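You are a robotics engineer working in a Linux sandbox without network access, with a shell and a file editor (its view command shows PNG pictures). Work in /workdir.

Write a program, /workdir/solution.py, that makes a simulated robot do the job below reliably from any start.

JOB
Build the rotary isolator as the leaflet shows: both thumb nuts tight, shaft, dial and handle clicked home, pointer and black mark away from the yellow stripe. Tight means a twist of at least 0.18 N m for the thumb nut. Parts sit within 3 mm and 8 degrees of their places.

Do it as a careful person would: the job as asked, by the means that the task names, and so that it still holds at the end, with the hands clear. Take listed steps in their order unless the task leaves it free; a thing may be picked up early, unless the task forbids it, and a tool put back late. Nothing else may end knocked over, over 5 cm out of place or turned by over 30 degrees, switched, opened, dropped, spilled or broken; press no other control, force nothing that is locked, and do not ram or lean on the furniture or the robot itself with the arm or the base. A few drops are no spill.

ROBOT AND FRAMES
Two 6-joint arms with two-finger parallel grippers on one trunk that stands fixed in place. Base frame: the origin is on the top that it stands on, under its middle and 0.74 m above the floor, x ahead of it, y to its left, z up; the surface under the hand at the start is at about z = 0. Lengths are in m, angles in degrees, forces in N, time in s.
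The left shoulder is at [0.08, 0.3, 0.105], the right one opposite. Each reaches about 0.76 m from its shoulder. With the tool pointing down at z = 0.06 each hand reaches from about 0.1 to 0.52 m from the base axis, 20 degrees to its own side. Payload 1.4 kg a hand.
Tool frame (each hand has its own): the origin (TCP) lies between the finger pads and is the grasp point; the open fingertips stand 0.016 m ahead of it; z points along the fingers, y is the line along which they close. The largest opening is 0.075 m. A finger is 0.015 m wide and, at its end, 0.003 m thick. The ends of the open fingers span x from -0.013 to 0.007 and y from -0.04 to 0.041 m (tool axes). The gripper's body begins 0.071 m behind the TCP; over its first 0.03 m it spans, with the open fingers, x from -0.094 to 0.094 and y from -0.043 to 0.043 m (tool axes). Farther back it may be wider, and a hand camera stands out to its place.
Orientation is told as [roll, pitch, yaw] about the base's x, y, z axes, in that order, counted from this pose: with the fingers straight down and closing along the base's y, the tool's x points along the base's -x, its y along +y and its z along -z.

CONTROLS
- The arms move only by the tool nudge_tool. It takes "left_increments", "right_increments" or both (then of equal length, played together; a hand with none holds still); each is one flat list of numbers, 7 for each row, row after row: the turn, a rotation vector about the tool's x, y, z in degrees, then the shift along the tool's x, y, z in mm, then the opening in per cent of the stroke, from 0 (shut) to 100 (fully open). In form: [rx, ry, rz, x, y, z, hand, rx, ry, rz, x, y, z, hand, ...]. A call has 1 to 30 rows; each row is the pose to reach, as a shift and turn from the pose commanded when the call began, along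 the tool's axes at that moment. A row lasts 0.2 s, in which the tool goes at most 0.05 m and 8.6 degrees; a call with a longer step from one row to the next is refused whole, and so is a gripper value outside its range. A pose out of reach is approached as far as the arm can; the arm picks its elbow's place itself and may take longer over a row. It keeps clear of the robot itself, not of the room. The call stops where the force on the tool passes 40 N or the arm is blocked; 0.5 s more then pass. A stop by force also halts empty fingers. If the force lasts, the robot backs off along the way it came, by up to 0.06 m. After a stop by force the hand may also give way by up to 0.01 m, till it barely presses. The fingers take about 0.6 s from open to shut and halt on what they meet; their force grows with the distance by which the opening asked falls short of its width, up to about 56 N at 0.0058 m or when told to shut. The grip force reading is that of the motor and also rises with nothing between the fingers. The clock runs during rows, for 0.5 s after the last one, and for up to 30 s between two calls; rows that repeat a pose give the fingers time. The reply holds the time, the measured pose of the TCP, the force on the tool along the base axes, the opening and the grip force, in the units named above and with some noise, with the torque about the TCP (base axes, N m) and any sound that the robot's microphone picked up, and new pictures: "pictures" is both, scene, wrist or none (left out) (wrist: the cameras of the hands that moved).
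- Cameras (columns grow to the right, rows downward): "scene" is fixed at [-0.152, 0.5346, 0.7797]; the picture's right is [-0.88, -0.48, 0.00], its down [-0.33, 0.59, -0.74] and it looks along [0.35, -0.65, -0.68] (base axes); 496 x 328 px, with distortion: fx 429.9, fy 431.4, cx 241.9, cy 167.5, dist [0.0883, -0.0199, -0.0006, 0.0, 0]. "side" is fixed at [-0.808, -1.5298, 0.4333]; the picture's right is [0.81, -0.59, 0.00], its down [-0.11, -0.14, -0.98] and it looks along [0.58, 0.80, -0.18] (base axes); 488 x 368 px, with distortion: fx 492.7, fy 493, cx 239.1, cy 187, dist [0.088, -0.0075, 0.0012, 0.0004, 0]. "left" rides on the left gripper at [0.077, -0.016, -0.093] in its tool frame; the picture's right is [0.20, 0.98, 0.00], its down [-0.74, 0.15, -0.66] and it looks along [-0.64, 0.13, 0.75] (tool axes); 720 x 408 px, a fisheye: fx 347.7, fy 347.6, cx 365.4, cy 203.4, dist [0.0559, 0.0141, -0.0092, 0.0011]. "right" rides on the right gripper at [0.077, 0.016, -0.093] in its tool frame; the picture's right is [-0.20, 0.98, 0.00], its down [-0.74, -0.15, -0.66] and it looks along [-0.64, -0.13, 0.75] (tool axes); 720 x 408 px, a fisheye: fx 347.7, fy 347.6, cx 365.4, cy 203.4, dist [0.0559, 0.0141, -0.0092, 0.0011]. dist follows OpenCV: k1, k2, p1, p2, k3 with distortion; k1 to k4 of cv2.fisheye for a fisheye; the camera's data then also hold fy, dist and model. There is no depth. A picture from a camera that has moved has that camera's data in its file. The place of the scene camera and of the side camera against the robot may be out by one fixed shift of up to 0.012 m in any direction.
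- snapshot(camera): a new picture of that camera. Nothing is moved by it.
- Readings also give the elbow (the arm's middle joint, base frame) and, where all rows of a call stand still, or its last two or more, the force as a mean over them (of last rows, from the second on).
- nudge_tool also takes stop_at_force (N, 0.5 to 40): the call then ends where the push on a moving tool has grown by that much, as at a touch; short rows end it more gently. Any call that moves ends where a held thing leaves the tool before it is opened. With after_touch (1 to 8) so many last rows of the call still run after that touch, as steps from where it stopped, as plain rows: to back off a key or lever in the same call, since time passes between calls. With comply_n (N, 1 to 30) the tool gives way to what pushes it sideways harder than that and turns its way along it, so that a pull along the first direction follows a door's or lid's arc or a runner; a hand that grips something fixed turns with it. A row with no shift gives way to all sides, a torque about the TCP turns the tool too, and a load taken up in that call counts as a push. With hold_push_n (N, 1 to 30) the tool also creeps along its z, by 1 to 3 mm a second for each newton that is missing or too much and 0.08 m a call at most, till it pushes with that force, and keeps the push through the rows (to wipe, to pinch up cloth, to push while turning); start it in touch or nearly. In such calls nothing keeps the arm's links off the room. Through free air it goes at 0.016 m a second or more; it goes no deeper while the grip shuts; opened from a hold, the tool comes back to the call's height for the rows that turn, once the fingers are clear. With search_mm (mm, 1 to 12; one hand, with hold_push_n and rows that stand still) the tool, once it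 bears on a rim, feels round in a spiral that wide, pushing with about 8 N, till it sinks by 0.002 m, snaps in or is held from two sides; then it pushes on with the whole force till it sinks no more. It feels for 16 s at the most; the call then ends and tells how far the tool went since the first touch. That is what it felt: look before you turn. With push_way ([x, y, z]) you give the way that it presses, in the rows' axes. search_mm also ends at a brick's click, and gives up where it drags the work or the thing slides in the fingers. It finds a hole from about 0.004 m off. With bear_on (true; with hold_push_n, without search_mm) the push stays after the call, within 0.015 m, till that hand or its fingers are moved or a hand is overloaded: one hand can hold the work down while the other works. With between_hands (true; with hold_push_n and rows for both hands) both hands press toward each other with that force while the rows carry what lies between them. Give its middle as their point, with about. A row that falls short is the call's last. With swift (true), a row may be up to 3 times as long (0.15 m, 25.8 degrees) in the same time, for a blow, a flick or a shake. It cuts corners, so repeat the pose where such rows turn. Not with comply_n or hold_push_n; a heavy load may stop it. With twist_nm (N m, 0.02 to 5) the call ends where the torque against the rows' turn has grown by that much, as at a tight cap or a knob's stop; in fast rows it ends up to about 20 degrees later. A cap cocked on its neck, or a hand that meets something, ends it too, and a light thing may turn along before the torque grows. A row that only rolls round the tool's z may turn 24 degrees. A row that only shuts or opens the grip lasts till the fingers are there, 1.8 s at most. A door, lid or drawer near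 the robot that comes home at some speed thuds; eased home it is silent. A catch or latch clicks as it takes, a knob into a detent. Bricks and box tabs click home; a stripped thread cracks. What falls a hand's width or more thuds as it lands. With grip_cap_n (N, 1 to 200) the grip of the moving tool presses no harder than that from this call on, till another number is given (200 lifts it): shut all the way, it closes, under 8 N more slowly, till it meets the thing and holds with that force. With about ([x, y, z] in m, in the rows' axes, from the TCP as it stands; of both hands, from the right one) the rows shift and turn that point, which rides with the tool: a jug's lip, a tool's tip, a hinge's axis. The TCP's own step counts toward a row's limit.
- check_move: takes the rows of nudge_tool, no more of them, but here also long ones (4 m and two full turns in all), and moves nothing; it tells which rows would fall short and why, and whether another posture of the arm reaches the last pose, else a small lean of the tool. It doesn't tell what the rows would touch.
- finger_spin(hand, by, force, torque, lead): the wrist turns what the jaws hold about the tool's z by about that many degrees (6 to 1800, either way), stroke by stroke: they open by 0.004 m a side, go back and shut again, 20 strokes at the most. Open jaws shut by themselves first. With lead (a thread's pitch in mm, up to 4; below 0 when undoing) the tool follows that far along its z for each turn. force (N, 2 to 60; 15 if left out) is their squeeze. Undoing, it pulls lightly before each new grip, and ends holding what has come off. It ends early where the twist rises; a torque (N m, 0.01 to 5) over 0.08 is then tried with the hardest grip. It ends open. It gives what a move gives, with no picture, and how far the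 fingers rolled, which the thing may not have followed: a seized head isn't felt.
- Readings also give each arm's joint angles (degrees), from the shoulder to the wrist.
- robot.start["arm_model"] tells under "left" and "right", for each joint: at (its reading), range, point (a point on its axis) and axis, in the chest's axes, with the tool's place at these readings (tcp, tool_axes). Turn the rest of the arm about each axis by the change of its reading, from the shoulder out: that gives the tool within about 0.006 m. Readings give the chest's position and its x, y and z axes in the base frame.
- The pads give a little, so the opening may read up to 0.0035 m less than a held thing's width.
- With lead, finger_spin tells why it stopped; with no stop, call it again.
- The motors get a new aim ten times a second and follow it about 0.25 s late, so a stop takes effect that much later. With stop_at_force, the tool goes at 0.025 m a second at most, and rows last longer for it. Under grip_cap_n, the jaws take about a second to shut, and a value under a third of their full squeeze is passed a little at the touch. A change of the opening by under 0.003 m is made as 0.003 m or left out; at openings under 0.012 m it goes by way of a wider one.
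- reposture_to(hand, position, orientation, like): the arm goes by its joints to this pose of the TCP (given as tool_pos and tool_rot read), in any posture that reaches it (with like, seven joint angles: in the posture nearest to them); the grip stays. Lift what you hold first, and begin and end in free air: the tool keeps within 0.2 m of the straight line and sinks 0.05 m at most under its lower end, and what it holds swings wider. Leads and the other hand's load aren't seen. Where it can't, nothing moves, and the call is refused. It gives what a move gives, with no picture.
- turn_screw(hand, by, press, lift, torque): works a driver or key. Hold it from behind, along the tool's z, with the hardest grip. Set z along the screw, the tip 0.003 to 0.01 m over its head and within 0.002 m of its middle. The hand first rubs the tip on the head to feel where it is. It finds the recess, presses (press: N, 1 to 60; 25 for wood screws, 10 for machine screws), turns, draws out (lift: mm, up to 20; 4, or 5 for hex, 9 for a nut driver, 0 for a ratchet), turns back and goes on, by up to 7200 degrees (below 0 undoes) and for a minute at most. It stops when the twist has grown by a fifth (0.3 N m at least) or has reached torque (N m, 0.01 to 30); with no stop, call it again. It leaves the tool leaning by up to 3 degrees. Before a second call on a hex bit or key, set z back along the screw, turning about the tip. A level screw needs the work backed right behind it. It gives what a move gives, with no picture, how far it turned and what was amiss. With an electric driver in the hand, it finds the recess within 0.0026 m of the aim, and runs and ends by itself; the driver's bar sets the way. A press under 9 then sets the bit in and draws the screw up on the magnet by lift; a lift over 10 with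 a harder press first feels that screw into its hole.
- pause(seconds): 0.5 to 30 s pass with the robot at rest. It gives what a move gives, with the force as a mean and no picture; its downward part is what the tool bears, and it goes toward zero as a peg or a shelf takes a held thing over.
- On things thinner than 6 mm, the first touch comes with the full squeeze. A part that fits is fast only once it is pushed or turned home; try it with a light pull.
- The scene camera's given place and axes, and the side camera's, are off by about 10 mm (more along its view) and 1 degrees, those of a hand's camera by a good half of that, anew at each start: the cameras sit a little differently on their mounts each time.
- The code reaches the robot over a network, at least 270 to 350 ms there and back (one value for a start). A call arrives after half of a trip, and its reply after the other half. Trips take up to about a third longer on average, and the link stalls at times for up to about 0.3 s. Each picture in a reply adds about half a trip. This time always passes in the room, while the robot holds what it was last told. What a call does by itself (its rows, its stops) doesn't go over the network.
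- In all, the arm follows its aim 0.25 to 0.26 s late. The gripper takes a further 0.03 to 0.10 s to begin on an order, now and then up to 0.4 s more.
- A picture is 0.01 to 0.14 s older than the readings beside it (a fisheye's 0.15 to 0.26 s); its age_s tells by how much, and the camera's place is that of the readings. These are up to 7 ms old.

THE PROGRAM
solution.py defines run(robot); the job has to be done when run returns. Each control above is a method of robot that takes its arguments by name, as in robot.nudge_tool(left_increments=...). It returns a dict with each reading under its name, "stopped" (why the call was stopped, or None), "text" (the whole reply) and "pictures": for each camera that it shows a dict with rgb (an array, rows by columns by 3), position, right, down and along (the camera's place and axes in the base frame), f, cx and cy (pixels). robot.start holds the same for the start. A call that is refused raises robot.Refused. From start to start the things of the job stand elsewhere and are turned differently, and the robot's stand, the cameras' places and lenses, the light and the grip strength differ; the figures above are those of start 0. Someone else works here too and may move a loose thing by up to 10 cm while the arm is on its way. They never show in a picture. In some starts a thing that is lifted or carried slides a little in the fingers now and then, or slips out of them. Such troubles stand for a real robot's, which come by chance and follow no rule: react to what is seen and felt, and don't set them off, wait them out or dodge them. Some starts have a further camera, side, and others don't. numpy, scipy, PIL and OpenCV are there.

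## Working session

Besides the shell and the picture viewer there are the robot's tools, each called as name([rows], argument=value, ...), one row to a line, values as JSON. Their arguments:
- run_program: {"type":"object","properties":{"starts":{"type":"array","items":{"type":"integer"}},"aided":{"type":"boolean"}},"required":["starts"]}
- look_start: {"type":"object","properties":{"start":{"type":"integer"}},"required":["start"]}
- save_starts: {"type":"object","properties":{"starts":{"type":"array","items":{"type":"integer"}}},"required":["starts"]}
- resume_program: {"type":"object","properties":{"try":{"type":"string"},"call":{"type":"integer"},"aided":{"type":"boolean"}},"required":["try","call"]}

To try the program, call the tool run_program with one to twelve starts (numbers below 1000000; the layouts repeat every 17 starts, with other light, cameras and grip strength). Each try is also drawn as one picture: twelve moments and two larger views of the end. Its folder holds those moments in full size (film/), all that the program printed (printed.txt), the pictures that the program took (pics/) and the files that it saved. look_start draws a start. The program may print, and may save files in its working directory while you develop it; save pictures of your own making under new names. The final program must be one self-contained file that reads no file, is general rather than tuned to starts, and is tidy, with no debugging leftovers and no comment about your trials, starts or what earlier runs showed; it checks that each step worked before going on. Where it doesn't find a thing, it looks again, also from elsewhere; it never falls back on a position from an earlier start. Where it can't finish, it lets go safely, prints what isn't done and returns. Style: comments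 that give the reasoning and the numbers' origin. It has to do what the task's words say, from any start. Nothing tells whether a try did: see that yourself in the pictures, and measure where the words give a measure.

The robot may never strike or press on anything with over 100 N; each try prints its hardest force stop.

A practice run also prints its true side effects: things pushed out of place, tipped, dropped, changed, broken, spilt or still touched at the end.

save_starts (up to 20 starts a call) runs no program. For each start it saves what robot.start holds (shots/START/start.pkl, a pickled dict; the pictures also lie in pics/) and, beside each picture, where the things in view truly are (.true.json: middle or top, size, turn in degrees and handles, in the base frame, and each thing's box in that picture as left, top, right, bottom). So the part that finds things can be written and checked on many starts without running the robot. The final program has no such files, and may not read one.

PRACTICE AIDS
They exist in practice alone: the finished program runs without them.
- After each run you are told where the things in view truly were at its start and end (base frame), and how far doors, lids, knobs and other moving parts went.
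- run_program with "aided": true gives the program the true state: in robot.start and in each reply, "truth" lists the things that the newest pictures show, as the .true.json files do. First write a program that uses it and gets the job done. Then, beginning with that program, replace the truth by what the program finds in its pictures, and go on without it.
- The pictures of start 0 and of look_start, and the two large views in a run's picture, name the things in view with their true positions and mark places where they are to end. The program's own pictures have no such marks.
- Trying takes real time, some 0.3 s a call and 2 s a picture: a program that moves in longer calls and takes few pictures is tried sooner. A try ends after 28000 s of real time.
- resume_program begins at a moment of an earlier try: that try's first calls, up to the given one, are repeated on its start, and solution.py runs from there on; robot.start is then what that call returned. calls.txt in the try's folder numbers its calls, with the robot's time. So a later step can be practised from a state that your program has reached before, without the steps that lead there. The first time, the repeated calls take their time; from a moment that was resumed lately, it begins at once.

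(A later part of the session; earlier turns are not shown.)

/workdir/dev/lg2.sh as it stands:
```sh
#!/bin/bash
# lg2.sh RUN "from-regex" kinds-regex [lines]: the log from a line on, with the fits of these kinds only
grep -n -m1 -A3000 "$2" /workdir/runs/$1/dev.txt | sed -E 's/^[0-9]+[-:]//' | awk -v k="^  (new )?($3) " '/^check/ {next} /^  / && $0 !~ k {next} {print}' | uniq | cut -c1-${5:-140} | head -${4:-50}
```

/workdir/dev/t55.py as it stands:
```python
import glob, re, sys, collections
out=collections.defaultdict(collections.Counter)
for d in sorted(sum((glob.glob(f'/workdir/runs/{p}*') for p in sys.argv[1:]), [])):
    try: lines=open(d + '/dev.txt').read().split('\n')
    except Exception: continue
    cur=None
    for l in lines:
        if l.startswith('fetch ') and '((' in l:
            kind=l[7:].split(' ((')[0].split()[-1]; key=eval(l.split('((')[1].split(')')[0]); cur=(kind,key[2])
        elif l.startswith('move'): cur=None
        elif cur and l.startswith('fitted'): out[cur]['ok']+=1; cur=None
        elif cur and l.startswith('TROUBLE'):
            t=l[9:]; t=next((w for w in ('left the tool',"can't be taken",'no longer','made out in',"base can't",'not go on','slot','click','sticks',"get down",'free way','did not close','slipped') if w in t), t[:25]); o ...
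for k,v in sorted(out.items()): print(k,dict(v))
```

```bash
cd /workdir; sed -n 1,330p dev/src/e_world.py
```

```text
# --------------------------------------------------------------------------- what is where

class Belief:
    """A Kalman filter over the arms' errors and the things' poses.  The values stay with their
    owners; a pose is corrected by a twist in its own frame."""

    def __init__(self):
        self.covariance, self.slots = np.zeros((0, 0)), {}

    def add(self, owner, name, spread):
        size = len(self.covariance)
        self.slots[owner, name] = np.arange(size, size + len(spread))
        self.covariance = np.pad(self.covariance, (0, len(spread)))
        self.loosen(owner, name, np.diag(spread ** 2))

    def loosen(self, owner, name, more, keep=1.0):
        """Keep this share of what ties a value down, and add to its uncertainty."""
        slots = self.slots[owner, name]
        self.covariance[slots] *= keep
        self.covariance[:, slots] *= keep
        self.covariance[np.ix_(slots, slots)] += more

    def turn(self, owner, name, by):
        """Tell a pose's uncertainty anew after its frame has been turned."""
        slots, change = self.slots[owner, name], adjoint(invert(by))
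        self.covariance[slots] = change @ self.covariance[slots]
        self.covariance[:, slots] = self.covariance[:, slots] @ change.T

    def rates(self, parts):
        """A measurement's dependence on all values, from its dependence on some."""
        out = np.zeros((6, len(self.covariance)))
        for key, block in parts.items():
            out[:, self.slots[key]] = block
        return out

    def spread_of(self, rates):
        return rates @ self.covariance @ rates.T

    def surprise(self, rates, offset, noise):
        return offset @ np.linalg.solve(self.spread_of(rates) + noise, offset)

    def correct(self, rates, offset, noise):
        gain = np.linalg.solve(self.spread_of(rates) + noise, rates @ self.covariance).T
        self.covariance -= gain @ rates @ self.covariance
        self.covariance = (self.covariance + self.covariance.T) / 2
        change = gain @ offset
        for (owner, name), slots in self.slots.items():
            value = getattr(owner, name)
            if value is not None:
                setattr(owner, name, value + change[slots] if value.ndim == 1 else value @ twist(change[slots]))


class Thing:
    """A part or an obstacle.  Its pose counts from its parent: the table (None), the arm that
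    holds it, or the base that it is built onto.  A thing not found has no pose."""

    def __init__(self, kind, shape, at=None):
        self.kind, self.shape, self.pose = kind, shape, at
        self.parent, self.seen, self.misses, self.tried, self.sought = None, 0, 0, [], False
        self.last = np.zeros(3)                 # where it was before it went missing
        self.taken_from = self.left_at = None   # its pose when it was last picked up, and let go
        self.grade = 1.0                        # of the last fit that was believed

    @property
    def world(self):
        if self.parent is None:
            return self.pose
        return (self.parent.tool if isinstance(self.parent, Arm) else self.parent.world) @ self.pose

    @property
    def roll(self):
        """How far a bridge lies rolled over; less than 12 degrees is an error of sight."""
        angle = np.arctan2(self.pose[2, 1], self.pose[2, 2])
        return angle * (self.kind == "bridge" and abs(angle) > 12 * DEG)

    @property
    def middle(self):
        return place(self.world, self.shape.middle[None])[0]


def upright_spread(at, mm, degrees):
    """Covariance of a pose whose spreads are told along the world's axes."""
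    axes = np.kron(np.eye(2), at[:3, :3].T)
    return axes @ np.diag(spreads(mm, degrees) ** 2) @ axes.T


def match(sight, expected, covariance, start=None):
    """Fit a shape whose pose is only roughly known.  Its outline is first slid over the picture,
    at each size and turn that the covariance allows and that would move it by some pixels."""
    start = expected if start is None else start
    points, pixels, _ = sight.outline(start)
    root = np.linalg.cholesky(covariance)
    moves = np.stack([sight.rates(start, points, pixels, way) @ root for way in np.eye(2)])
    drift = moves.mean(1, keepdims=True)
    _, warps, ways = np.linalg.svd((moves - drift).reshape(-1, 6) / len(pixels) ** 0.5, full_matrices=False)
    counts = np.minimum(warps[:3] // 1.2, (4, 2, 1))
    reach = 3 + 3 * norm(drift).max()
    tries = []
    for amounts in itertools.product(*(np.arange(-n, n + 1) * 2.4 / (n + 0.5) for n in counts)):
        view = start @ twist(root @ (np.array(amounts) @ ways[:3]))
        was, now = (place(v, sight.shape.points[sight.edges]).mean(0) for v in (start, view))
        tries.append(sight.slide(pose(at=was * norm(now) / norm(was) - now) @ view, reach))
    tries.sort(key=lambda t: -t[0])
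    return max((Fit(sight, view, expected, 2 * covariance) for _, view in tries[:2]), key=lambda f: f.merit)


PARTS = ["base", "shaft", "brown deck", "black deck", "grey deck", "end plate", "dial", "handle",
         "cam", "cam", "cam", "bridge", "bridge", "bridge", "nut", "nut"]
# By how much a part may be turned about its upright axis and still be the same.
PERIOD = {"shaft": np.pi, "cam": np.pi, "bridge": np.pi, "end plate": np.pi, "nut": np.pi / 6}
# Turns that leave a part's outline the same, so that only its marks tell them apart.
LIKE_TURNS = {"base": 2, "brown deck": 2, "black deck": 2, "grey deck": 2, "handle": 2, "dial": 4}
# What a search goes by: a part's main paint, the height of that paint and its narrow width.
PAINT = {"base": ("blue", 6, 90), "shaft": ("white", 5, 20), "brown deck": ("brown", 10, 56),
         "black deck": ("black", 10, 56), "grey deck": ("grey", 10, 56), "end plate": ("white", 6, 56),
         "dial": ("orange", 24, 56), "handle": ("red", 15, 38), "cam": ("white", 8, 19),
         "bridge": ("copper", 6, 10), "nut": ("black", 9, 26)}
GOOD_FIT = 0.55                                 # true fits have a merit of 0.6 to 0.95

CELL = 3.0                                      # the chart of the table
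CHART = np.stack(np.meshgrid(np.arange(-200, 800, CELL), np.arange(-850, 700, CELL), [0.0]), -1)[:, :, 0]
FINGER_OUTLINE_OPENING = 70.0


class World:
    """What the hand cameras have found out about the things, the table and the arms."""

    def __init__(self, robot):
        self.arms = [Arm(robot, "right"), Arm(robot, "left")]
        self.things = [Thing(kind, SHAPES[kind]) for kind in PARTS]
        self.base, self.leaflet = self.things[0], None
        self.belief, self.glimpses, self.fences = Belief(), [], np.zeros((0, 3))
        self.table = np.zeros(CHART.shape[:2], bool)
        for arm in self.arms:
            # Readings are 2 to 6 degrees and some millimetres off, the camera 6 mm and half a degree.
            self.belief.add(arm, "errors", np.r_[[2.5 * DEG] * 6, 0.004, 0.004, 0.012, 0.012, spreads(8, 1.2)])
            self.belief.add(arm, "mount", spreads((4.5, 4.5, 7), 0.45))
            self.belief.add(arm, "rest", spreads(*self.REST))
        for thing in self.things:
            self.belief.add(thing, "pose", spreads(1, 1))

    REST = (1.1, 0.32)                          # mm and degrees that the error model leaves over

    def put(self, thing, parent, at, mm, degrees):
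        """Give a thing a new parent and pose, known this well along the parent's axes."""
        thing.parent, thing.pose, thing.misses = parent, at, 0
        self.belief.loosen(thing, "pose", upright_spread(at, mm, degrees), keep=0)

    def found(self):
        return [t for t in self.things if t.pose is not None and not (t.parent is self.base and self.base.pose is None)]

    def missing(self):
        return [t for t in self.things if t.pose is None]

    # ---- following known things

    def expect(self, arm, thing):
        """A thing's pose in the arm's camera, and how that depends on the filter's values."""
        in_hand = thing.pose if thing.parent is arm else invert(arm.tool) @ thing.world
        view = invert(arm.mount) @ in_hand
        parts = {(thing, "pose"): np.eye(6), (arm, "mount"): -adjoint(invert(view))}
        if thing.parent is not arm:
            parts[arm, "rest"] = -adjoint(invert(in_hand))
            parts[arm, "errors"] = parts[arm, "rest"] @ arm.sensitivity()
        if thing.parent is self.base:
            parts[self.base, "pose"] = adjoint(invert(thing.pose))
        return view, self.belief.rates(parts)

    def cover(self, arm, but=None, grow=0.4):
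        """A test of which points of the camera's frame the fingers or other things hide."""
        camera = arm.tool @ arm.mount
        others = [(t.shape, invert(t.world) @ camera) for t in self.found() if t is not but] + [(FIXTURES, camera)]
        if self.leaflet is not None:
            others.append((LEAFLET, invert(self.leaflet) @ camera))

        def hidden(points):
            out = fingers_hide(arm.mount[:3, 3], place(arm.mount, points), arm.opening, 1.0)
            rays = points / norm(points)[:, None]
            for shape, into in others:
                middle = (shape.middle - into[:3, 3]) @ into[:3, :3]
                near = np.flatnonzero(~out & (middle @ middle - (rays @ middle) ** 2 < (shape.radius + 2) ** 2))
                if len(near):
                    # Ending the sight lines short keeps things that only touch from hiding each other.
                    ends = points[near] - 4 * grow * rays[near]
                    out[near] = shape.hides(into[:3, 3], place(into, ends), grow)
            return out
        return hidden

    def take_in(self, arm, data):
        """Use a new picture: let the arm's leftover error fade with the way moved, learn the
        camera's mount from the fingers, and correct every known thing in view."""
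        picture = Picture(data)
        kept = np.exp(-norm(arm.q - arm.q_looked) / 0.8) * 0.99
        bent = GIVE * max(norm(arm.force - arm.force_looked) - 5, 0)
        arm.rest, arm.q_looked, arm.force_looked = twist(untwist(arm.rest) * kept), arm.q, arm.force
        self.belief.loosen(arm, "rest", np.diag(spreads(bent, bent / 3) ** 2))
        self.belief.loosen(arm, "rest", np.diag(spreads(*self.REST) ** 2) * (1 - kept ** 2), kept)
        if arm.finger_fits < 2 and arm.opening > FINGER_OUTLINE_OPENING:
            self.find_mount(arm, picture)
        if arm.held is not None:
            self.allow_for_slide(arm, picture)
        self.fits = {}
        for thing in sorted(self.found(), key=lambda t: (t.parent is not arm, -t.shape.radius)):
            if thing.parent is arm or not isinstance(thing.parent, Arm):
                self.follow(arm, picture, thing)
        arm.sure_looks += any(thing is not arm.held for thing in self.fits)
        return picture

    def find_mount(self, arm, picture):
        view = invert(arm.mount)
        rates = self.belief.rates({(arm, "mount"): -adjoint(arm.mount)})
        sight = Sight(picture, FingerOutline(arm.opening), view, lambda p: np.zeros(len(p), bool))
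        fit = match(sight, view, self.belief.spread_of(rates))
        self.log("fingers", arm.side, fit)
        if fit.edge_merit > 0.5:
            self.belief.correct(rates, fit.offset, fit.noise)
            arm.finger_fits += 1

    def measure(self, arm, picture, thing):
        """Fit a thing about where the picture should show it.  Returns the fit and whether a bad
        one would tell that the thing is gone; no fit if too little of the thing is in view."""
        view, rates = self.expect(arm, thing)
        middle = place(view, thing.shape.middle[None])[0]
        if norm(middle) > 520 or middle[2] < 0:
            return None, False
        sight = Sight(picture, thing.shape, view, self.cover(arm, thing))
        if len(sight.edges) < 25 or sight.share < (0.2 if thing.parent or thing is self.base else 0.55):
            return None, False
        doubt = self.belief.spread_of(rates) + np.diag(spreads(0.2, 0.3) ** 2)
        return match(sight, view, doubt), sight.share > 0.6 and np.trace(doubt[:3, :3]) < 12 ** 2

    def follow(self, arm, picture, thing):
        fit, telling = self.measure(arm, picture, thing)
        if fit is None:
            return
        turn = self.better_turn(thing, fit)
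        if turn:
            thing.pose = thing.pose @ shift(yaw=turn)
            self.belief.turn(thing, "pose", shift(yaw=turn))
        view, rates = self.expect(arm, thing)
        if turn:
            fit = Fit(fit.sight, fit.view @ shift(yaw=turn), view, 2 * self.belief.spread_of(rates))
        surprise = self.belief.surprise(rates, fit.offset, fit.noise) if fit.merit else np.inf
        self.log(thing.kind, arm.side, fit, surprise, fit.sight.share if fit.merit else 0)
        # Parts in the fingers or on the base lie in shadow, where edges and marks are fainter.
        good = fit.grade > GOOD_FIT and fit.edge_merit > 0.4 if thing.parent else fit.merit > GOOD_FIT + 0.06 and fit.edge_merit > 0.45
        if good and surprise < 45:
            self.belief.correct(rates, fit.offset, fit.noise)
            self.fits[thing], thing.misses, thing.grade = fit, 0, fit.grade
            thing.seen += 1
        elif telling or thing is arm.held:
            thing.misses += 1

    def allow_for_slide(self, arm, picture):
        """A held part that fits worse than before may have slid down between the pads and
        swivelled.  If it fits clearly better so, it is expected there from now on."""
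        thing, was, misses = arm.held, arm.held.pose, arm.held.misses

        def state(bonus=0.0):
            fit = self.measure(arm, picture, thing)[0]
            return bonus + (fit.grade if fit else 0), thing.pose, self.belief.covariance.copy()

        # A bridge has so few edges that some wrong pose nearly always fits them a little better.
        states = [state(bonus=0.1 if thing.kind == "bridge" else 0.05)]
        if states[0][0] < max(thing.grade - 0.04, GOOD_FIT + 0.07):
            for slide in np.arange(0, min(thing.shape.top, 45), 9):
                self.put(thing, arm, pose(at=-slide * arm.tool[2, :3] * [1, 0, 1]) @ was, (3, 0.5, 3.5), (1.5, 8, 3))
                states.append(state())
            self.log("slides", None, None, [s[0] for s in states])
        (_, thing.pose, self.belief.covariance), thing.misses = max(states, key=lambda s: s[0]), misses

    def allow_for_roll(self, arm, picture, thing):
        """A bridge that fell may lie on a side, and one let go on its slot's rim may lean there.
        Its rivets tell; where they don't show, it has rolled away from the camera.  Returns
        whether it is found to lie otherwise than was thought."""
        was, roll, in_slot = thing.pose, thing.roll, thing.parent is self.base
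        stand = thing.left_at if in_slot else shift(*thing.middle[:2], yaw=yaw_of(was))

        def state(bonus):
            fit, merit = self.measure(arm, picture, thing)[0], 0.0
            if fit and fit.merit:
                strayed = norm((fit.view - fit.expected)[:3, 3])
                merit = fit.grade + 0.5 * (fit.mark_merit if fit.sight.shows_marks else 0.55) - (strayed / 12) ** 2
            return bonus + merit, thing.pose, self.belief.covariance.copy()

        # A true fit comes to 1.2 or more with the rivets in view, and to about 1.05 without.
        states = [state(bonus=0.08)]
        for angle in np.arange(-90, 91, 15 if in_slot else 90) * DEG if states[0][0] < 1.25 else ():
            if not (roll and 5 * DEG < abs(angle - roll) < 35 * DEG):       # too alike to be told apart
                self.put(thing, thing.parent, stand @ rolled(angle), (1.3, 1.3, 0.4), (0.1, 0.1, 2))
                states.append(state(bonus=-0.04 * abs(angle)))
        self.log("rolls", None, None, [s[0] for s in states])
        _, thing.pose, self.belief.covariance = max(states[:1] + [s for s in states if s[0] > 0.9], key=lambda s: s[0])
        if thing.pose is not was:
            self.follow(arm, picture, thing)
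        return abs(thing.roll - roll) > 12 * DEG

    @staticmethod
    def better_turn(thing, fit):
        """The turn of a loose part, if any, at which its marks fit clearly better."""
        count = LIKE_TURNS.get(thing.kind, 1)
        if thing.parent is not None or count == 1 or fit.edge_merit < 0.45:
            return 0
        merits = []
        for k in range(count):
            view = fit.view @ shift(yaw=k * 2 * np.pi / count)
            sight = Sight(fit.sight.picture, thing.shape, view, fit.sight.hidden)
            edges, _, marks = sight.merits(view, np.zeros((1, 2), int))
            merits.append(edges[0] + marks[0] if sight.shows_marks else np.nan)
        if np.isnan(merits[0]) or np.nanmax(merits) < merits[0] + 0.2:
            return 0
        return np.nanargmax(merits) * 2 * np.pi / count

    def refind(self, arm, picture, thing, mm, degrees):
        """Try a thing that a picture did not confirm once more, as if it had shifted this far."""
        if thing not in self.fits:
            before = self.belief.covariance.copy()
            self.belief.loosen(thing, "pose", upright_spread(thing.pose, mm, degrees))
            self.follow(arm, picture, thing)
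            if thing not in self.fits:
                self.belief.covariance = before
        return thing in self.fits

    # ---- finding things

    def charted(self, arm, camera, z=0.0):
        """Pixels of the chart's cells at this height, and which of them the camera has in view."""
        points = place(invert(camera), CHART + [0, 0, z])
```

```bash
cd /workdir; sed -n 330,445p dev/src/e_world.py; sed -n 28,235p dev/src/d_picture.py
```

```text
        points = place(invert(camera), CHART + [0, 0, z])
        pixels, reach = arm.lens.project(points), norm(points)
        return pixels, arm.lens.shows(pixels) & (reach < 650) & (camera[2, 3] > 0.42 * reach)

    def finger_mask(self, arm):
        mask = np.zeros(arm.lens.size[::-1], np.uint8)
        for corners, side in itertools.product(FINGER.corner_sets, (1, -1)):
            points = place(invert(arm.mount), (corners + [0, arm.opening / 2, 0]) * [1, side, 1])
            cv2.fillConvexPoly(mask, cv2.convexHull(arm.lens.project(points).astype(np.int32)), 1)
        return cv2.dilate(mask, np.ones((13, 13)))

    def leads(self, arm, picture, kind):
        """Places on the table where a patch of the kind's paint lies, ringed by bare table."""
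        paint, height, width = PAINT[kind]
        pixels, shown = self.charted(arm, arm.tool @ arm.mount, height)
        shown &= sample(self.finger_mask(arm), pixels, cv2.INTER_NEAREST) == 0
        likeness = picture.likeness(paint)
        if kind == "base":
            likeness = np.maximum(likeness, 0.6 * picture.likeness("black"))
        patch = cv2.GaussianBlur(sample(likeness.astype(np.float32), pixels) * shown, (0, 0), 0.33 * width / CELL)
        bare = np.where(shown, sample(picture.table.astype(np.float32), pixels), np.float32(0.5))
        size = np.ptp(SHAPES[kind].corners[:, :2], axis=0).max() / CELL
        ring = cv2.GaussianBlur(bare, (0, 0), size)
        merit = patch * np.minimum(ring / 0.55, 1) ** 2
        shown &= norm(CHART - (arm.tool @ arm.mount)[:3, 3]) < 520
        rows, columns = np.nonzero((merit == cv2.dilate(merit, np.ones((int(size), int(size))))) & (merit > 0.2) & shown)
        spots = CHART[rows, columns][np.argsort(-merit[rows, columns])]
        return spots[self.vacant(spots)][:6]

    def vacant(self, spots):
        """Which spots on the table nothing known stands on."""
        known = [(t.shape, t.world) for t in self.found() if not isinstance(t.parent, Arm)] + [(LEAFLET, self.leaflet)]
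        return np.all([np.ones(len(spots))] + [shape.distance(place(invert(at), spots + 3 * UP)) > 6
                                               for shape, at in known if at is not None], axis=0)

    @staticmethod
    def credit(fit):
        """How likely a fit is a part, above 1 for a true one.  Bare table has to show round its
        outline, as it doesn't round a piece of another part or a drawing on the leaflet."""
        if fit.edge_merit < 0.5 or fit.body_merit < 0.42:
            return 0.0
        picture, back = fit.sight.picture, invert(fit.view)
        _, pixels, normals = fit.sight.outline(fit.view)
        beside = np.vstack([pixels + 3.5 * normals, pixels - 3.5 * normals])
        beside = beside[~fit.sight.shape.hides(back[:3, 3], place(back, 2000 * picture.lens.rays(beside)))]
        bare = sample(picture.table.astype(np.float32), beside[None]).mean() if len(beside) else 0.0
        return fit.merit + 0.5 * min(bare, 0.85) - 0.25 * max(0.9 - fit.sight.share, 0)

    def try_at(self, arm, picture, thing, spot):
        """Best fit of a thing standing about at the spot, at any turn; returns fit and pose."""
        into, hidden = invert(arm.tool @ arm.mount), self.cover(arm, thing)
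        period, step = PERIOD.get(thing.kind, 2 * np.pi), 12 * DEG if thing.shape.radius > 35 else 15 * DEG
        reach = (6 + 0.3 * thing.shape.radius) * arm.lens.focal[0] / norm(place(into, spot[None])[0])
        tries = []
        for yaw in np.arange(0, period - 1e-6, step):
            at = shift(*spot[:2], yaw=yaw)
            sight = Sight(picture, thing.shape, into @ at, hidden, most=200)
            if sight.share > 0.6 and len(sight.edges) > 20:
                tries.append((*sight.slide(into @ at, reach), at))
        results = []
        for merit, view, at in sorted(tries, key=lambda t: -t[0])[:3]:
            if merit > 0.3:
                foot = (invert(into) @ view)[:3, 3]
                at[:2, 3] = (foot - (foot - invert(into)[:3, 3]) * foot[2] / (foot[2] - invert(into)[2, 3]))[:2]
                self.put(thing, None, at, (4, 4, 0.15), (0.1, 0.1, 7))
                view, rates = self.expect(arm, thing)
                sight = Sight(picture, thing.shape, view, hidden)
                if len(sight.edges) > 20:
                    # The lead came from this very picture, so only size and tilt are in doubt.
                    sure = self.belief.spread_of(rates)
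                    across = np.c_[np.cross(view[:3, :3].T @ view[:3, 3] / norm(view[:3, 3]), np.eye(3)), np.zeros((3, 3))]
                    sure -= sure @ across.T @ np.linalg.solve(across @ sure @ across.T + 16 * np.eye(3), across @ sure)
                    results.append((match(sight, view, sure), at))
        thing.pose = None
        return max(results, key=lambda r: r[0].merit, default=(None, None))

    def search(self, arm, picture):
        """Look in a picture for the things that are missing.  Where several kinds would fit one
        spot, the likeliest takes it."""
        finds = []
        for kind, thing in {t.kind: t for t in self.missing()}.items():
            for spot in self.leads(arm, picture, kind):
                fit, at = self.try_at(arm, picture, thing, spot)
                if fit is not None:
                    # What is built onto the base hides some of it.
                    allowance = 0.15 * any(t.parent is thing for t in self.things)
                    finds.append((self.credit(fit) + allowance, kind, fit, at))
                    self.log("new " + kind, arm.side, fit, finds[-1][0], spot=spot)
        for credit, kind, fit, at in sorted(finds, key=lambda find: -find[0]):
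            thing = next((t for t in self.missing() if t.kind == kind), None)
            if credit > 1 and thing is not None and self.vacant(at[None, :3, 3])[0]:
                self.put(thing, None, at, (60, 60, 0.15), (0.1, 0.1, 30))
                view, rates = self.expect(arm, thing)
                self.belief.correct(rates, untwist(invert(view) @ fit.expected @ twist(fit.offset)), fit.noise)
                self.fits[thing], thing.seen, thing.sought = fit, 1, False
                if norm(thing.pose[:3, 3] - thing.last) > 15:
                    thing.tried = []

    def glimpse(self, arm, picture, anew=True):
        """Chart a picture's bare table; while the calibration is young, all earlier ones anew."""
        clear = self.finger_mask(arm) == 0
        self.glimpses.append((arm, arm.q, (clear * (1 + picture.table)).astype(np.uint8)))
        if anew:
            self.table, self.viewed = np.zeros((2,) + CHART.shape[:2], bool)
        for arm, q, mask in self.glimpses[0 if anew else -1:]:
            pixels, shown = self.charted(arm, arm.tool_at(q) @ invert(arm.rest) @ arm.mount)
            state = sample(mask, pixels, cv2.INTER_NEAREST) * shown
            self.viewed |= state > 0
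            self.table |= cv2.morphologyEx((state == 2).astype(np.uint8), cv2.MORPH_OPEN, np.ones((9, 9))) > 0
        # The table is convex.  Beyond its edges walls and cupboards may rise, so the edges are
        # fences, except those behind the robot.  The arms have room where they stand, seen or not.
        stands = [oval(width, sides=8) + at[:2] for a in self.arms for at, width in ((a.shoulder, 300), (a.home_tool[:3, 3], 120))]
        hull = ConvexHull(np.vstack([CHART[self.table][:, :2]] + stands))
        self.fences = hull.equations[hull.equations[:, 0] > -0.35]
        self.on_table = (CHART[::2, ::2, :2] @ hull.equations[:, :2].T + hull.equations[:, 2]).max(2) < -15

    def shows(self, pixels, border=3):
        return ((pixels > border) & (pixels < self.size - 1 - border)).all(-1)


# A colour is the logarithms of red/green, blue/green and brightness, less those of the table
# nearby, which takes out light and colour cast.  Listed are middle and spread of each paint.
COLOURS = {
    "white": ((0.20, 0.15, 0.15), (0.14, 0.14, 0.35)), "grey": ((0.17, 0.18, -0.15), (0.14, 0.14, 0.35)),
    "black": ((0.17, 0.16, -1.00), (0.16, 0.16, 0.45)), "ink": ((0.30, 0.10, -0.70), (0.25, 0.25, 0.80)),
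    "brown": ((0.60, -0.10, -0.60), (0.22, 0.22, 0.50)), "red": ((1.15, 0.15, -0.55), (0.50, 0.20, 0.55)),
    "orange": ((0.75, -0.75, -0.30), (0.28, 0.45, 0.55)), "copper": ((0.75, -0.60, -0.40), (0.35, 0.45, 0.70)),
    "blue": ((-0.10, 0.40, -0.25), (0.18, 0.18, 0.45)), "yellow": ((0.35, -0.80, -0.20), (0.20, 0.40, 0.50)),
    "rivet": ((0.25, 0.10, 0.10), (0.20, 0.20, 0.60)), "brass": ((0.40, -0.50, -0.50), (0.30, 0.40, 0.80)),
}
PAD = 100                                       # pixels round the maps, for shifted look-ups
EDGE_WAYS = 8


def sample(image, pixels, how=cv2.INTER_LINEAR):
    pixels = pixels.astype(np.float32)
    return cv2.remap(image, pixels[..., 0], pixels[..., 1], how, borderMode=cv2.BORDER_REPLICATE)


class Picture:
    """A hand camera's picture with maps of its colours and of its edges by direction."""

    def __init__(self, data):
        self.lens, self.rgb = Lens(data), data["rgb"].astype(np.float32)
        smooth = cv2.GaussianBlur(self.rgb, (0, 0), 0.8)
        logs = np.log(smooth + 12)
        tint, light = logs[..., ::2] - logs[..., 1:2], logs.mean(2)
        # Under any cast the table has some 20 % more green than it has red and blue.
        green = (tint.sum(2) < -0.2) & (np.abs(tint[..., 0] - tint[..., 1]) < 0.45) & (light > 4.3)
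        tint -= np.median(tint[green], axis=0) if green.sum() > 500 else -0.2
        self.table = (norm(tint) < 0.11) & (light > 3.9)
        weight = cv2.resize(self.table.astype(np.float32), None, fx=0.125, fy=0.125, interpolation=cv2.INTER_AREA)
        lit = cv2.resize(light * self.table, weight.shape[::-1], interpolation=cv2.INTER_AREA)
        usual = lit.sum() / (weight.sum() + 1e-6)
        nearby = (cv2.GaussianBlur(lit, (0, 0), 4) + 0.02 * usual) / (cv2.GaussianBlur(weight, (0, 0), 4) + 0.02)
        self.colours = np.dstack([tint, light - cv2.resize(nearby, light.shape[::-1])])
        gx, gy = cv2.Sobel(smooth, -1, 1, 0) / 8, cv2.Sobel(smooth, -1, 0, 1) / 8
        xx, xy, yy = (gx * gx).sum(2), (gx * gy).sum(2), (gy * gy).sum(2)
        self.layers = {}
        ways = np.arange(EDGE_WAYS) * np.pi / EDGE_WAYS
        across = [np.sqrt(np.maximum(c * c * xx + 2 * c * s * xy + s * s * yy, 0))
                  for c, s in zip(np.cos(ways).tolist(), np.sin(ways).tolist())]
        for k in range(EDGE_WAYS):
            sharp = cv2.dilate(np.maximum(across[k] - across[k - EDGE_WAYS // 2], 0), np.ones((2, 2)))
            self.layers[k] = np.pad(sharp / (sharp + 5), PAD, constant_values=0.2)

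    def likeness(self, colour):
        """How well each pixel matches a paint, 0 to 1."""
        if colour not in self.layers:
            middle, spread = np.float32(COLOURS[colour])
            off = (((self.colours - middle) / spread) ** 2).sum(2)
            self.layers[colour] = np.pad(~self.table / (1 + (off / 3) ** 2), PAD, constant_values=0.3)
        return self.layers[colour][PAD:-PAD, PAD:-PAD]

    def look_up(self, keys, pixels, shifts):
        """Mean of the named maps at the pixels, for each shift of them all."""
        width = self.rgb.shape[1] + 2 * PAD
        cells, moves = (pixels.round().astype(int) + PAD) @ [1, width], shifts @ [1, width]
        total = np.zeros(len(shifts))
        for key in np.unique(keys).tolist():
            if key not in self.layers:
                self.likeness(key)
            total += self.layers[key].ravel()[cells[keys == key, None] + moves].sum(0)
        return total / max(len(keys), 1)

    def edges_near(self, pixels, normals, reach):
        """Offset along each normal to the likeliest edge within reach, and its contrast."""
        steps = np.arange(-reach - 1.5, reach + 1.51, 0.5)
        line = pixels[:, None] + steps[:, None] * normals[:, None]
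        beside = normals[:, None, ::-1] * [-1, 1]
        profile = sum(sample(self.rgb, line + a * beside, cv2.INTER_CUBIC) for a in (-1.5, -0.5, 0.5, 1.5)) / 4
        slope = norm(profile[:, 3:] + profile[:, 2:-1] - profile[:, 1:-2] - profile[:, :-3]) / 2
        steps = (steps[3:] + steps[:-3]) / 2
        peak = (slope[:, 1:-1] >= slope[:, 2:]) & (slope[:, 1:-1] > slope[:, :-2])
        merit = peak * np.sqrt(slope[:, 1:-1]) * np.exp(-0.5 * (steps[1:-1] / (0.6 * reach)) ** 2)
        best, row = merit.argmax(1) + 1, np.arange(len(pixels))
        a, b, c = slope[row, best - 1], slope[row, best], slope[row, best + 1]
        found = merit.max(1) > 0
        return found * (steps[best] + 0.25 * (a - c) / np.minimum(a - 2 * b + c, -1e-6)), found * b


class Sight:
    """What a picture should show of a shape that stands at `view` in the camera's frame.
    `hidden` tells which points of that frame other things cover."""

    def __init__(self, picture, shape, view, hidden, most=500):
        self.picture, self.shape, self.view, self.hidden = picture, shape, view, hidden
        eye = invert(view)[:3, 3]
        edges, skin = shape.edges_seen_from(eye), shape.skin_seen_from(eye)
        skin = skin[shape.skin_colours[skin] != "steel"]        # steel mirrors what is round it
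        edges = edges[::len(edges) // most + 1]
        skin = skin[shape.marked[skin] | (np.arange(len(skin)) % (2 * len(skin) // most + 1) == 0)]
        points = place(view, np.vstack([shape.points[edges], shape.skin[skin]]))
        clear = picture.lens.shows(picture.lens.project(points))
        clear[clear] = ~hidden(points[clear])
        self.edges, self.skin = edges[clear[:len(edges)]], skin[clear[len(edges):]]
        self.share, self.shows_marks = len(self.edges) / max(len(edges), 1), shape.marked[self.skin].sum() > 3

    def outline(self, view):
        """Edge points in the camera's frame, their pixels and the edges' normals there."""
        points = place(view, self.shape.points[self.edges])
        pixels = self.picture.lens.project(points)
        way = self.picture.lens.project(points + 0.1 * self.shape.ways[self.edges] @ view[:3, :3].T) - pixels
        return points, pixels, way[:, ::-1] * [1, -1] / (norm(way)[:, None] + 1e-9)

    def merits(self, view, shifts):
        """Agreement of edges, of the body's colour and of the marks, for each shift in pixels."""
        picture, shape, limit = self.picture, self.shape, self.picture.lens.size - 1
        _, pixels, normals = self.outline(view)
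        ways = (np.arctan2(normals[:, 1], normals[:, 0]) * EDGE_WAYS / np.pi).round().astype(int) % EDGE_WAYS
        edges = picture.look_up(ways, pixels.clip(0, limit), shifts)
        pixels = picture.lens.project(place(view, shape.skin[self.skin])).clip(0, limit)
        colours, marked = shape.skin_colours[self.skin], shape.marked[self.skin]
        body = picture.look_up(colours[~marked], pixels[~marked], shifts) if (~marked).sum() > 3 else edges + 0.1
        marks = picture.look_up(colours[marked], pixels[marked], shifts) if self.shows_marks else 0.8 * body
        return edges, body, marks

    def slide(self, view, reach):
        """The best of the views shifted across the picture by up to `reach` pixels, with its merit."""
        best, reach = np.zeros(2, int), min(int(reach), PAD - 5)
        for span, step in ((reach, 3), (2, 1)) if reach > 6 else ((reach, 1),):
            line = np.arange(-(span // step), span // step + 1) * step
            shifts = best + np.stack(np.meshgrid(line, line), -1).reshape(-1, 2)
            edges, body, marks = self.merits(view, shifts)
            merit = 0.5 * edges + 0.35 * body + 0.15 * marks
            best = shifts[merit.argmax()]
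        middle = self.outline(view)[1].mean(0)
        a, b = self.picture.lens.rays([middle, middle + best])
        moved = pose(at=(b - a) * norm(place(view, self.shape.points[self.edges]).mean(0))) @ view
        return merit.max(), moved

    def rates(self, view, points, pixels, directions):
        """Motion of the pixels along these directions for each part of a twist of the shape."""
        project = self.picture.lens.project
        pull = np.stack([((project(points + 0.01 * a) - pixels) * directions).sum(1) / 0.01 for a in view[:3, :3].T], 1)
        return np.c_[pull, np.cross(self.shape.points[self.edges], pull)]


class Fit:
    """A pose fitted to the edges of a picture, from `start`, drawn toward `expected` as the
    covariance says.  `offset` and `noise` are what the edges alone tell, against `expected`."""

    def __init__(self, sight, start, expected, covariance, reaches=(5, 4, 3, 2, 2)):
        view, stiffness = start, np.linalg.inv(covariance)
        self.merit = self.grade = self.edge_merit = self.body_merit = self.mark_merit = 0.0
        for turn, reach in enumerate(reaches):
            if turn in (0, 3):
                sight = Sight(sight.picture, sight.shape, view, sight.hidden)
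            if len(sight.edges) < 15:
                return
            points, pixels, normals = sight.outline(view)
            off, contrast = sight.picture.edges_near(pixels, normals, reach)
            rates, lone = sight.rates(view, points, pixels, normals), self.lone(pixels, normals)
            trust, scale = lone * contrast ** 2 / (contrast ** 2 + 50), max(0.35, reach / 5)
            offset, step = untwist(invert(expected) @ view), np.zeros(6)
            for _ in range(4):
                weight = trust / (1 + ((off - rates @ step) / scale) ** 2) / (2 * scale) ** 2
                information, pull = (rates.T * weight) @ rates, (rates.T * weight) @ off
                step = np.linalg.solve(information + stiffness, pull - stiffness @ offset)
            view = view @ twist(step)
        loose = np.linalg.inv(information + np.diag(spreads(100, 60) ** -2))
        self.view, self.sight, self.expected = view, sight, expected
        self.offset = offset + step + loose @ (pull - information @ step)
        # Errors along one edge go together, and the shapes are true to about 0.1 mm.
        ray = view[:3, :3].T @ view[:3, 3]
        self.noise = 3 * loose + np.diag(spreads(0.08, 0.15) ** 2)
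        self.noise[:3, :3] += np.outer(ray, ray) * 0.003 ** 2
        self.edge_merit = (trust * np.exp(-(off - rates @ step) ** 2)).sum() / max(lone.sum(), 1)
        _, self.body_merit, self.mark_merit = (m[0] for m in sight.merits(view, np.zeros((1, 2), int)))
        self.merit = 0.5 * self.edge_merit + 0.3 * self.body_merit + 0.2 * self.mark_merit
        self.grade = 0.6 * self.edge_merit + 0.4 * self.body_merit     # for parts in shadow, whose marks fade

    @staticmethod
    def lone(pixels, normals):
        """Edge points with no parallel edge so near that the two would blur into one."""
        a, b = cKDTree(pixels).query_pairs(4.0, output_type="ndarray").T
        apart = np.abs(((pixels[a] - pixels[b]) * normals[a]).sum(1))
        beside = np.abs(((pixels[a] - pixels[b]) * normals[b]).sum(1))
        close = (np.abs((normals[a] * normals[b]).sum(1)) > 0.95) & (np.minimum(apart, beside) > 0.7) & (apart < 2.3)
        out = np.ones(len(pixels), bool)
        out[a[close]] = out[b[close]] = False
        return out


class FingerOutline:
    """The edges of the open fingers that their own camera sees, as measured in pictures; they
    stand in for a Shape, to find where the camera sits on the hand."""

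    LINES = (((5.1, 0, 16), (5.6, 3, 17.2)), ((5.6, 3, 17.2), (5.8, 7.8, -11)), ((5.8, 7.8, -11), (6, 21.8, -45)),
             ((5.1, 0, 16), (6.3, 3.15, -50)), ((5.1, 0, 16), (-6.7, 0.3, 16)),
             ((-6.7, 0.3, 16), (-28.7, 1, -9)), ((-28.7, 1, -9), (-52.3, 2.8, -35)))

    def __init__(self, opening):
        lines = [(np.array(line) + [0, opening / 2 - 0.3, 0]) * [1, s, 1] for line in self.LINES for s in (1, -1)]
        rows = [(p, (b - a) / norm(b - a)) for a, b in lines for p in along(a, b, 2.0)]
        self.points, self.ways = map(np.array, zip(*rows))
        self.skin = np.array([(5.7, s * (opening / 2 + 3.5), z) for z in range(-30, 0, 3) for s in (1, -1)])
        self.skin_colours, self.marked = np.full(len(self.skin), "black"), np.zeros(len(self.skin), bool)

    def edges_seen_from(self, eye):
        return np.arange(len(self.points))

    def skin_seen_from(self, eye):
        return np.arange(len(self.skin))
```

```bash
cd /workdir; bash dev/lg2.sh 043_start78 "^STEP  black deck 0" "black deck" 36; cd dev; python t55.py 043 | tail -45
```

```text
STEP  black deck 0
fetch  black deck ((-37, 0, 20, 0, 0, 0), np.float64(2.6))
PIC 58 call 208
  black deck     r m=0.75 e=0.62 b=0.86 k=0.91 n=349 r=149 5.33 0.86
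settle  0.87 [-0.29  0.72 -0.7  -0.21 -0.31  0.14]
PIC 59 call 211
  black deck     r m=0.55 e=0.58 b=0.75 k=0.20 n=343 r=134 4.42 0.88
  black deck     r m=0.55 e=0.58 b=0.75 k=0.20 n=343 r=134 0.44 0.88
TROUBLE  the black deck is no longer where it was seen
STEP  black deck 1
PIC 60 call 213
  new black deck r m=0.59 e=0.36 b=0.90 k=0.72 n=251 r=479 0.0 [100. 239.   0.]
  new black deck r m=0.37 e=0.29 b=0.69 k=0.11 n=297 r=294 0.0 [  85. -274.    0.]
  new black deck r m=0.69 e=0.64 b=0.79 k=0.67 n=445 r=260 1.12 [ 112. -100.    0.]
  new black deck r m=0.40 e=0.32 b=0.69 k=0.19 n=125 r=327 0.0 [-26. -76.   0.]
fetch  black deck ((-37, 0, 20, 0, 0, 0), np.float64(2.6))
PIC 61 call 215
  black deck     r m=0.76 e=0.66 b=0.86 k=0.88 n=367 r=156 5.27 0.89
settle  0.81 [-0.67  0.64 -0.31  0.13  0.23  0.07]
PIC 62 call 218
  black deck     r m=0.53 e=0.56 b=0.75 k=0.13 n=340 r=133 1.08 0.87
  black deck     r m=0.53 e=0.56 b=0.75 k=0.13 n=340 r=133 0.28 0.87
TROUBLE  the black deck is no longer where it was seen
STEP  black deck 2
PIC 63 call 220
  new black deck r m=0.52 e=0.22 b=0.90 k=0.72 n=154 r=492 0.0 [103. 272.   0.]
  new black deck r m=0.36 e=0.22 b=0.72 k=0.17 n=322 r=326 0.0 [  88. -262.    0.]
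  new black deck r m=0.78 e=0.76 b=0.75 k=0.89 n=394 r=264 1.21 [115. -91.   0.]
  new black deck r m=0.49 e=0.22 b=0.83 k=0.66 n=226 r=445 0.0 [-95. -46.   0.]
  new black deck r m=0.44 e=0.45 b=0.44 k=0.40 n=342 r=484 0.0 [-77. 206.   0.]
fetch  black deck ((-37, 0, 20, 0, 0, 0), np.float64(2.6))
PIC 64 call 222
  black deck     r m=0.75 e=0.62 b=0.86 k=0.92 n=355 r=154 1.92 0.88
settle  1.28 [ 1.22  0.46  0.46  0.01 -0.13  0.39]
PIC 65 call 225
  black deck     r m=0.57 e=0.59 b=0.73 k=0.25 n=343 r=133 4.36 0.89
('bridge', -30) {'ok': 1}
('bridge', 0) {'ok': 12}
('bridge', 10) {'left the tool': 1, 'ok': 2}
('bridge', 20) {'made out in': 1}
('bridge', 30) {'ok': 5, 'slot': 17, 'free way': 1}
('bridge', 35) {'free way': 1}
('bridge', 40) {'free way': 1}
('cam', -10) {'ok': 1}
('cam', 0) {'made out in': 1, 'ok': 15, 'no longer': 1, "can't be taken": 1}
('cam', 10) {'ok': 7, "can't be taken": 1}
('cam', 20) {"can't be taken": 1}
('cam', 30) {'ok': 1}
('deck', -30) {'ok': 1}
('deck', -20) {'ok': 1}
('deck', 0) {'left the tool': 3, 'ok': 18, 'made out in': 1}
('deck', 10) {'ok': 3}
('deck', 20) {'no longer': 12}
('deck', 30) {'ok': 1}
('deck', 45) {'get down': 1, 'not go on': 1, "base can't": 1}
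('dial', -30) {'ok': 1}
('dial', 0) {'ok': 5, "can't be taken": 1}
('dial', 10) {'the right arm falls short': 1, "can't be taken": 1, 'ok': 1}
('handle', -10) {'ok': 1}
('handle', 0) {'ok': 6}
('nut', 0) {'ok': 14, 'get down': 1, 'made out in': 1}
('plate', -10) {'ok': 1}
('plate', 0) {'left the tool': 1, 'made out in': 1, 'ok': 5, 'get down': 1}
('plate', 30) {'ok': 1}
('shaft', 0) {'ok': 7, 'left the tool': 1}
('shaft', 10) {'ok': 4}
```

```bash
cd /workdir; cat runs/043_start72/printed.txt | head -20; bash dev/lg2.sh 043_start72 "^STEP  black deck 0" "zzz" 400 | grep -vE "^PIC|^settle" | head -90
```

```text
brown deck: the right arm was stopped: stopped in row 6 (right hand): the held thing left the tool; the commanded pose is now the measured one
brown deck: the right arm was stopped: stopped in row 7 (right hand): the held thing left the tool; the commanded pose is now the measured one
cam: the cam can't be made out in the fingers
black deck: the fingers don't get down round the black deck
black deck: the black deck does not go on
black deck: the black deck does not go on
black deck: the black deck does not go on
black deck: no hand can get at the black deck
black deck: no hand can get at the black deck
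black deck: no hand can get at the black deck
black deck: no hand can get at the black deck
black deck: no hand can get at the black deck
black deck: no hand can get at the black deck
black deck: no hand can get at the black deck
black deck: no hand can get at the black deck
STOP 12 tries at the black deck failed
The right hand is not put away: no hand can get at the black deck
done 4 cpu 114 wall 1390 MB 262
STEP  black deck 0
fetch  black deck ((37, 0, 45, 0, 0, 0), np.float64(6.5))
TROUBLE  the fingers don't get down round the black deck
STEP  black deck 1
fetch  black deck ((37, 0, 45, 0, 0, 0), np.float64(10.1))
shut  55.4 60.2
slides  [0.8  0.75 0.53]
held  [-17.77  -0.11  45.79 165.97   0.72 -69.01]
slides  [0.67 0.84 0.83]
held  [ -15.58   -0.39   47.84 -163.61   -0.82   74.86]
at  [ 0.23 -0.13 85.28  0.07 -0.09  0.01]
slides  [0.79 0.85 0.61]
held  [ -11.44   -0.91   42.91 -163.76    0.55   74.72]
sink  [0.18 1.03 3.18] [-0.2 -1.2  7.4] None
held  [ -11.44   -0.91   42.91 -163.76    0.55   74.72]
at  [-1.26  0.12 72.17 -0.04  0.71  0.09]
feel  [-0.9 -3.1  6.3] the right tool went since the first touch: [-0.0002, 0.0, -0.0014]
held  [-11.48  -0.78  42.52 163.59   0.25 -74.89]
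at  [-2.12  0.82 73.23  2.    2.84 -0.19]
TROUBLE  the black deck does not go on
STEP  black deck 2
held  [-11.48  -0.82  42.38 163.48   0.46 -75.2 ]
at  [ 0.17  0.27 83.69  0.34  0.04  0.02]
held  [-11.07  -0.86  42.02 163.44   0.82 -74.99]
sink  [-1.52  1.38  3.71] [-0.2 -2.7  7.3] None
held  [-11.07  -0.86  42.02 163.44   0.82 -74.99]
at  [-1.67 -1.58 72.74 -0.6   0.79 -0.16]
feel  [ 2.7 -0.1  5.2] the right tool went since the first touch: [0.0005, -0.0004, -0.0018]
held  [-11.05  -0.87  41.9  163.43   0.91 -75.05]
at  [-2.43 -0.51 73.71 -0.16  3.65 -0.57]
TROUBLE  the black deck does not go on
STEP  black deck 3
held  [-11.07  -0.84  41.84 163.4    0.87 -75.15]
at  [-0.38  1.06 84.79  0.66 -0.11  0.21]
slides  [0.74 0.72 0.74]
held  [-10.97  -0.84  41.74 163.42   0.88 -75.11]
sink  [-0.17  2.67  3.4 ] [ 1.  -2.3  7.1] None
held  [-10.97  -0.84  41.74 163.42   0.88 -75.11]
at  [-3.1  -0.21 72.83  0.06  1.36  0.17]
feel  [ 1.  -4.   6.7] the right tool went since the first touch: [0.0025, -0.0007, -0.0013]
held  [-10.96  -0.84  41.66 163.42   0.9  -75.15]
at  [-4.1   3.4  73.42  1.87  3.9  -0.17]
TROUBLE  the black deck does not go on
STEP  black deck 4
TROUBLE  no hand can get at the black deck
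STEP  black deck 5
TROUBLE  no hand can get at the black deck
STEP  black deck 6
TROUBLE  no hand can get at the black deck
STEP  black deck 7
TROUBLE  no hand can get at the black deck
STEP  black deck 8
TROUBLE  no hand can get at the black deck
STEP  black deck 9
TROUBLE  no hand can get at the black deck
STEP  black deck 10
TROUBLE  no hand can get at the black deck
STEP  black deck 11
TROUBLE  no hand can get at the black deck
```

```bash
cd /workdir; for s in 73 74 75 76 79 81 83; do echo "== $s"; cut -c1-130 runs/043_start$s/printed.txt | uniq -c; done; bash dev/lg2.sh 043_start81 "^STEP  nut 0" "nut" 400 | grep -vE "^PIC|^settle|^stroke|^back" | head -70
```

```text
== 73
      6 bridge: the bridge does not go into its slot
      3 bridge: the bridge can't be made out in the fingers
      1 end plate: the right arm was stopped: stopped in row 7 (right hand): the held thing left the tool; the commanded pose is now the m
      3 end plate: the end plate can't be made out in the fingers
      1 done 15 cpu 304 wall 4629 MB 274
== 74
      2 bridge: the bridge does not go into its slot
      1 dial: the right arm falls short of its aim
      2 dial: the dial can't be taken from this side
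      1 done 15 cpu 210 wall 3259 MB 278
== 75
      1 brown deck: the brown deck can't be taken from this side
      3 brown deck: the brown deck can't be made out in the fingers
      3 bridge: the right arm finds no free way
      5 bridge: the bridge does not go into its slot
      1 bridge: the bridge can't be made out in the fingers
      1 bridge: the bridge does not go into its slot
      1 cam: the cam is no longer where it was seen
      1 bridge: the right arm was stopped: stopped in row 7 (right hand): the held thing left the tool; the commanded pose is now the meas
      1 grey deck: the base can't be made out
      1 end plate: the fingers don't get down round the end plate
      1 done 15 cpu 377 wall 4825 MB 268
== 76
      8 bridge: the bridge does not go into its slot
      1 done 15 cpu 262 wall 4502 MB 279
== 79
      1 nut: the fingers don't get down round the nut
      3 nut: the nut can't be made out in the fingers
      1 done 15 cpu 231 wall 2941 MB 281
== 81
      1 nut: the right arm was stopped: stopped in row 15 (right hand): the held thing left the tool; the commanded pose is now the measur
      1 nut: the nut is not in its seat
      1 nut: the right arm was stopped: stopped in row 13 (right hand): the force on the tool passed its limit at 49 N (the readings are f
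      1 nut: the base can't be made out
      1 nut: the nut is tight before it is down
      1 done 15 cpu 223 wall 3157 MB 263
== 83
      3 cam: the cam can't be taken from this side
      1 done 15 cpu 207 wall 2991 MB 260
STEP  nut 0
fetch  nut ((0.0, 120, 0, 0, 0, 0), np.float64(1.0))
  nut            r m=0.61 e=0.64 b=0.63 k=0.51 n=117 r=169 1.23 1.0
  nut            r m=0.61 e=0.61 b=0.65 k=0.52 n=117 r=151 3.17 1.0
  nut            r m=0.65 e=0.74 b=0.60 k=0.48 n=122 r=151 1.18 1.0
shut  23.8 51.8
slides  [0.74 0.7  0.69]
  nut            r m=0.65 e=0.75 b=0.61 k=0.48 n=73 r=138 0.55 0.62
  nut            r m=0.61 e=0.79 b=0.46 k=0.37 n=122 r=360 2.14 1.0
held  [  0.15  -0.13  19.72  90.2  155.62  -0.1 ]
  nut            r m=0.73 e=0.76 b=0.77 k=0.61 n=72 r=138 0.26 0.62
held  [  0.08  -0.16  19.8   90.26 155.55  -0.08]
at  [-1.14  0.1  18.66  0.2   0.3   0.16]
  nut            r m=0.77 e=0.74 b=0.87 k=0.69 n=72 r=138 0.09 0.62
held  [  0.06  -0.17  19.83  90.28 155.51  -0.1 ]
sink  [ 0.05  0.04 -0.63] [ 0.1 -0.9  0.1] None
held  [  0.06  -0.17  19.83  90.28 155.51  -0.1 ]
at  [-0.04 -0.13  1.87 -0.2   0.07 -0.18]
sink  [0.18 0.82 0.05] [-0.9  0.5  1.3] None
held  [  0.06  -0.17  19.83  90.28 155.51  -0.1 ]
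at  [ 0.23 -0.91  0.06 -0.33  0.11 -0.07]
  nut            r m=0.82 e=0.75 b=0.96 k=0.77 n=114 r=154 2.04 0.97
  nut            r m=0.82 e=0.73 b=0.98 k=0.79 n=117 r=156 2.68 1.0
fitted  True [ 0.28 -0.5  -0.84  0.27  0.06 -0.41] []
free  -305.0 170.0
  nut            r m=0.81 e=0.73 b=0.96 k=0.77 n=117 r=169 3.75 1.0
  nut            r m=0.78 e=0.72 b=0.92 k=0.73 n=122 r=141 1.92 1.0
  nut            r m=0.81 e=0.73 b=0.97 k=0.78 n=117 r=142 2.5 1.0
  nut            r m=0.80 e=0.72 b=0.96 k=0.77 n=117 r=141 2.03 1.0
  nut            r m=0.78 e=0.71 b=0.93 k=0.74 n=122 r=142 0.98 1.0
  nut            r m=0.79 e=0.70 b=0.96 k=0.77 n=117 r=142 1.35 1.0
  nut            r m=0.80 e=0.70 b=0.97 k=0.78 n=122 r=142 1.16 1.0
  nut            r m=0.79 e=0.70 b=0.96 k=0.77 n=117 r=142 0.75 1.0
  nut            r m=0.79 e=0.70 b=0.96 k=0.77 n=122 r=142 0.78 1.0
  nut            r m=0.77 e=0.65 b=0.97 k=0.77 n=117 r=141 2.43 1.0
  nut            r m=0.77 e=0.67 b=0.95 k=0.76 n=122 r=142 7.39 1.0
  nut            r m=0.76 e=0.66 b=0.94 k=0.75 n=122 r=143 3.03 1.0
  nut            r m=0.76 e=0.64 b=0.96 k=0.77 n=117 r=141 2.84 1.0
CALL 552 1223.5 stopped in row 16 (right hand): the torque grew by the amount asked; the commanded pose is now the measured one
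  nut            r m=0.76 e=0.66 b=0.93 k=0.75 n=114 r=143 2.26 0.93
CALL 555 1236.2 stopped in row 19 (right hand): the torque grew by the amount asked; the commanded pose is now the measured one
  nut            r m=0.79 e=0.70 b=0.96 k=0.77 n=117 r=164 7.21 1.0
tight  True [-38.71  -0.09  69.73]
CHECKPOINT 12 557
STEP  nut 0
  new nut        r m=0.50 e=0.29 b=0.77 k=0.61 n=90 r=383 0.0 [  37. -382.    0.]
  new nut        r m=0.67 e=0.80 b=0.59 k=0.47 n=117 r=376 1.1 [ 307. -607.    0.]
  new nut        r m=0.55 e=0.36 b=0.79 k=0.64 n=70 r=347 0.0 [ 241. -328.    0.]
fetch  nut ((0.0, 180, 0, 0, 0, 0), np.float64(1.1))
  nut            r m=0.70 e=0.77 b=0.69 k=0.55 n=117 r=171 4.11 1.0
  nut            r m=0.69 e=0.74 b=0.69 k=0.55 n=117 r=149 1.29 1.0
shut  24.8 52.4
slides  [0.74 0.7  0.69]
  nut            r m=0.66 e=0.72 b=0.65 k=0.52 n=84 r=138 1.55 0.72
held  [  0.37  -0.18  19.96   0.13 179.87  -0.07]
  nut            r m=0.62 e=0.62 b=0.67 k=0.54 n=84 r=138 0.29 0.72
held  [  0.33  -0.22  20.02   0.15 179.92  -0.1 ]
at  [-0.23 -1.1  20.79 -0.31  0.02  0.04]
  nut            r m=0.66 e=0.61 b=0.76 k=0.61 n=84 r=138 0.14 0.72
held  [  0.36  -0.23  20.01   0.11 179.96  -0.1 ]
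sink  [-0.23  0.28  0.82] [ 0.6 -0.6  1.3] None
held  [  0.36  -0.23  20.01   0.11 179.96  -0.1 ]
at  [-0.28 -0.23  3.32  0.03  0.04 -0.02]
sink  [-0.6   0.29  0.11] [ 0.7 -0.7  1.2] None
held  [  0.36  -0.23  20.01   0.11 179.96  -0.1 ]
at  [-0.29 -0.6   0.11  0.03  0.04 -0.02]
  nut            r m=0.74 e=0.67 b=0.88 k=0.70 n=117 r=158 3.55 1.0
  nut            r m=0.75 e=0.71 b=0.87 k=0.70 n=117 r=157 1.91 1.0
fitted  True [-0.41 -0.37 -1.61  0.37 -0.07  0.43] []
free  -70.0 120.0
```

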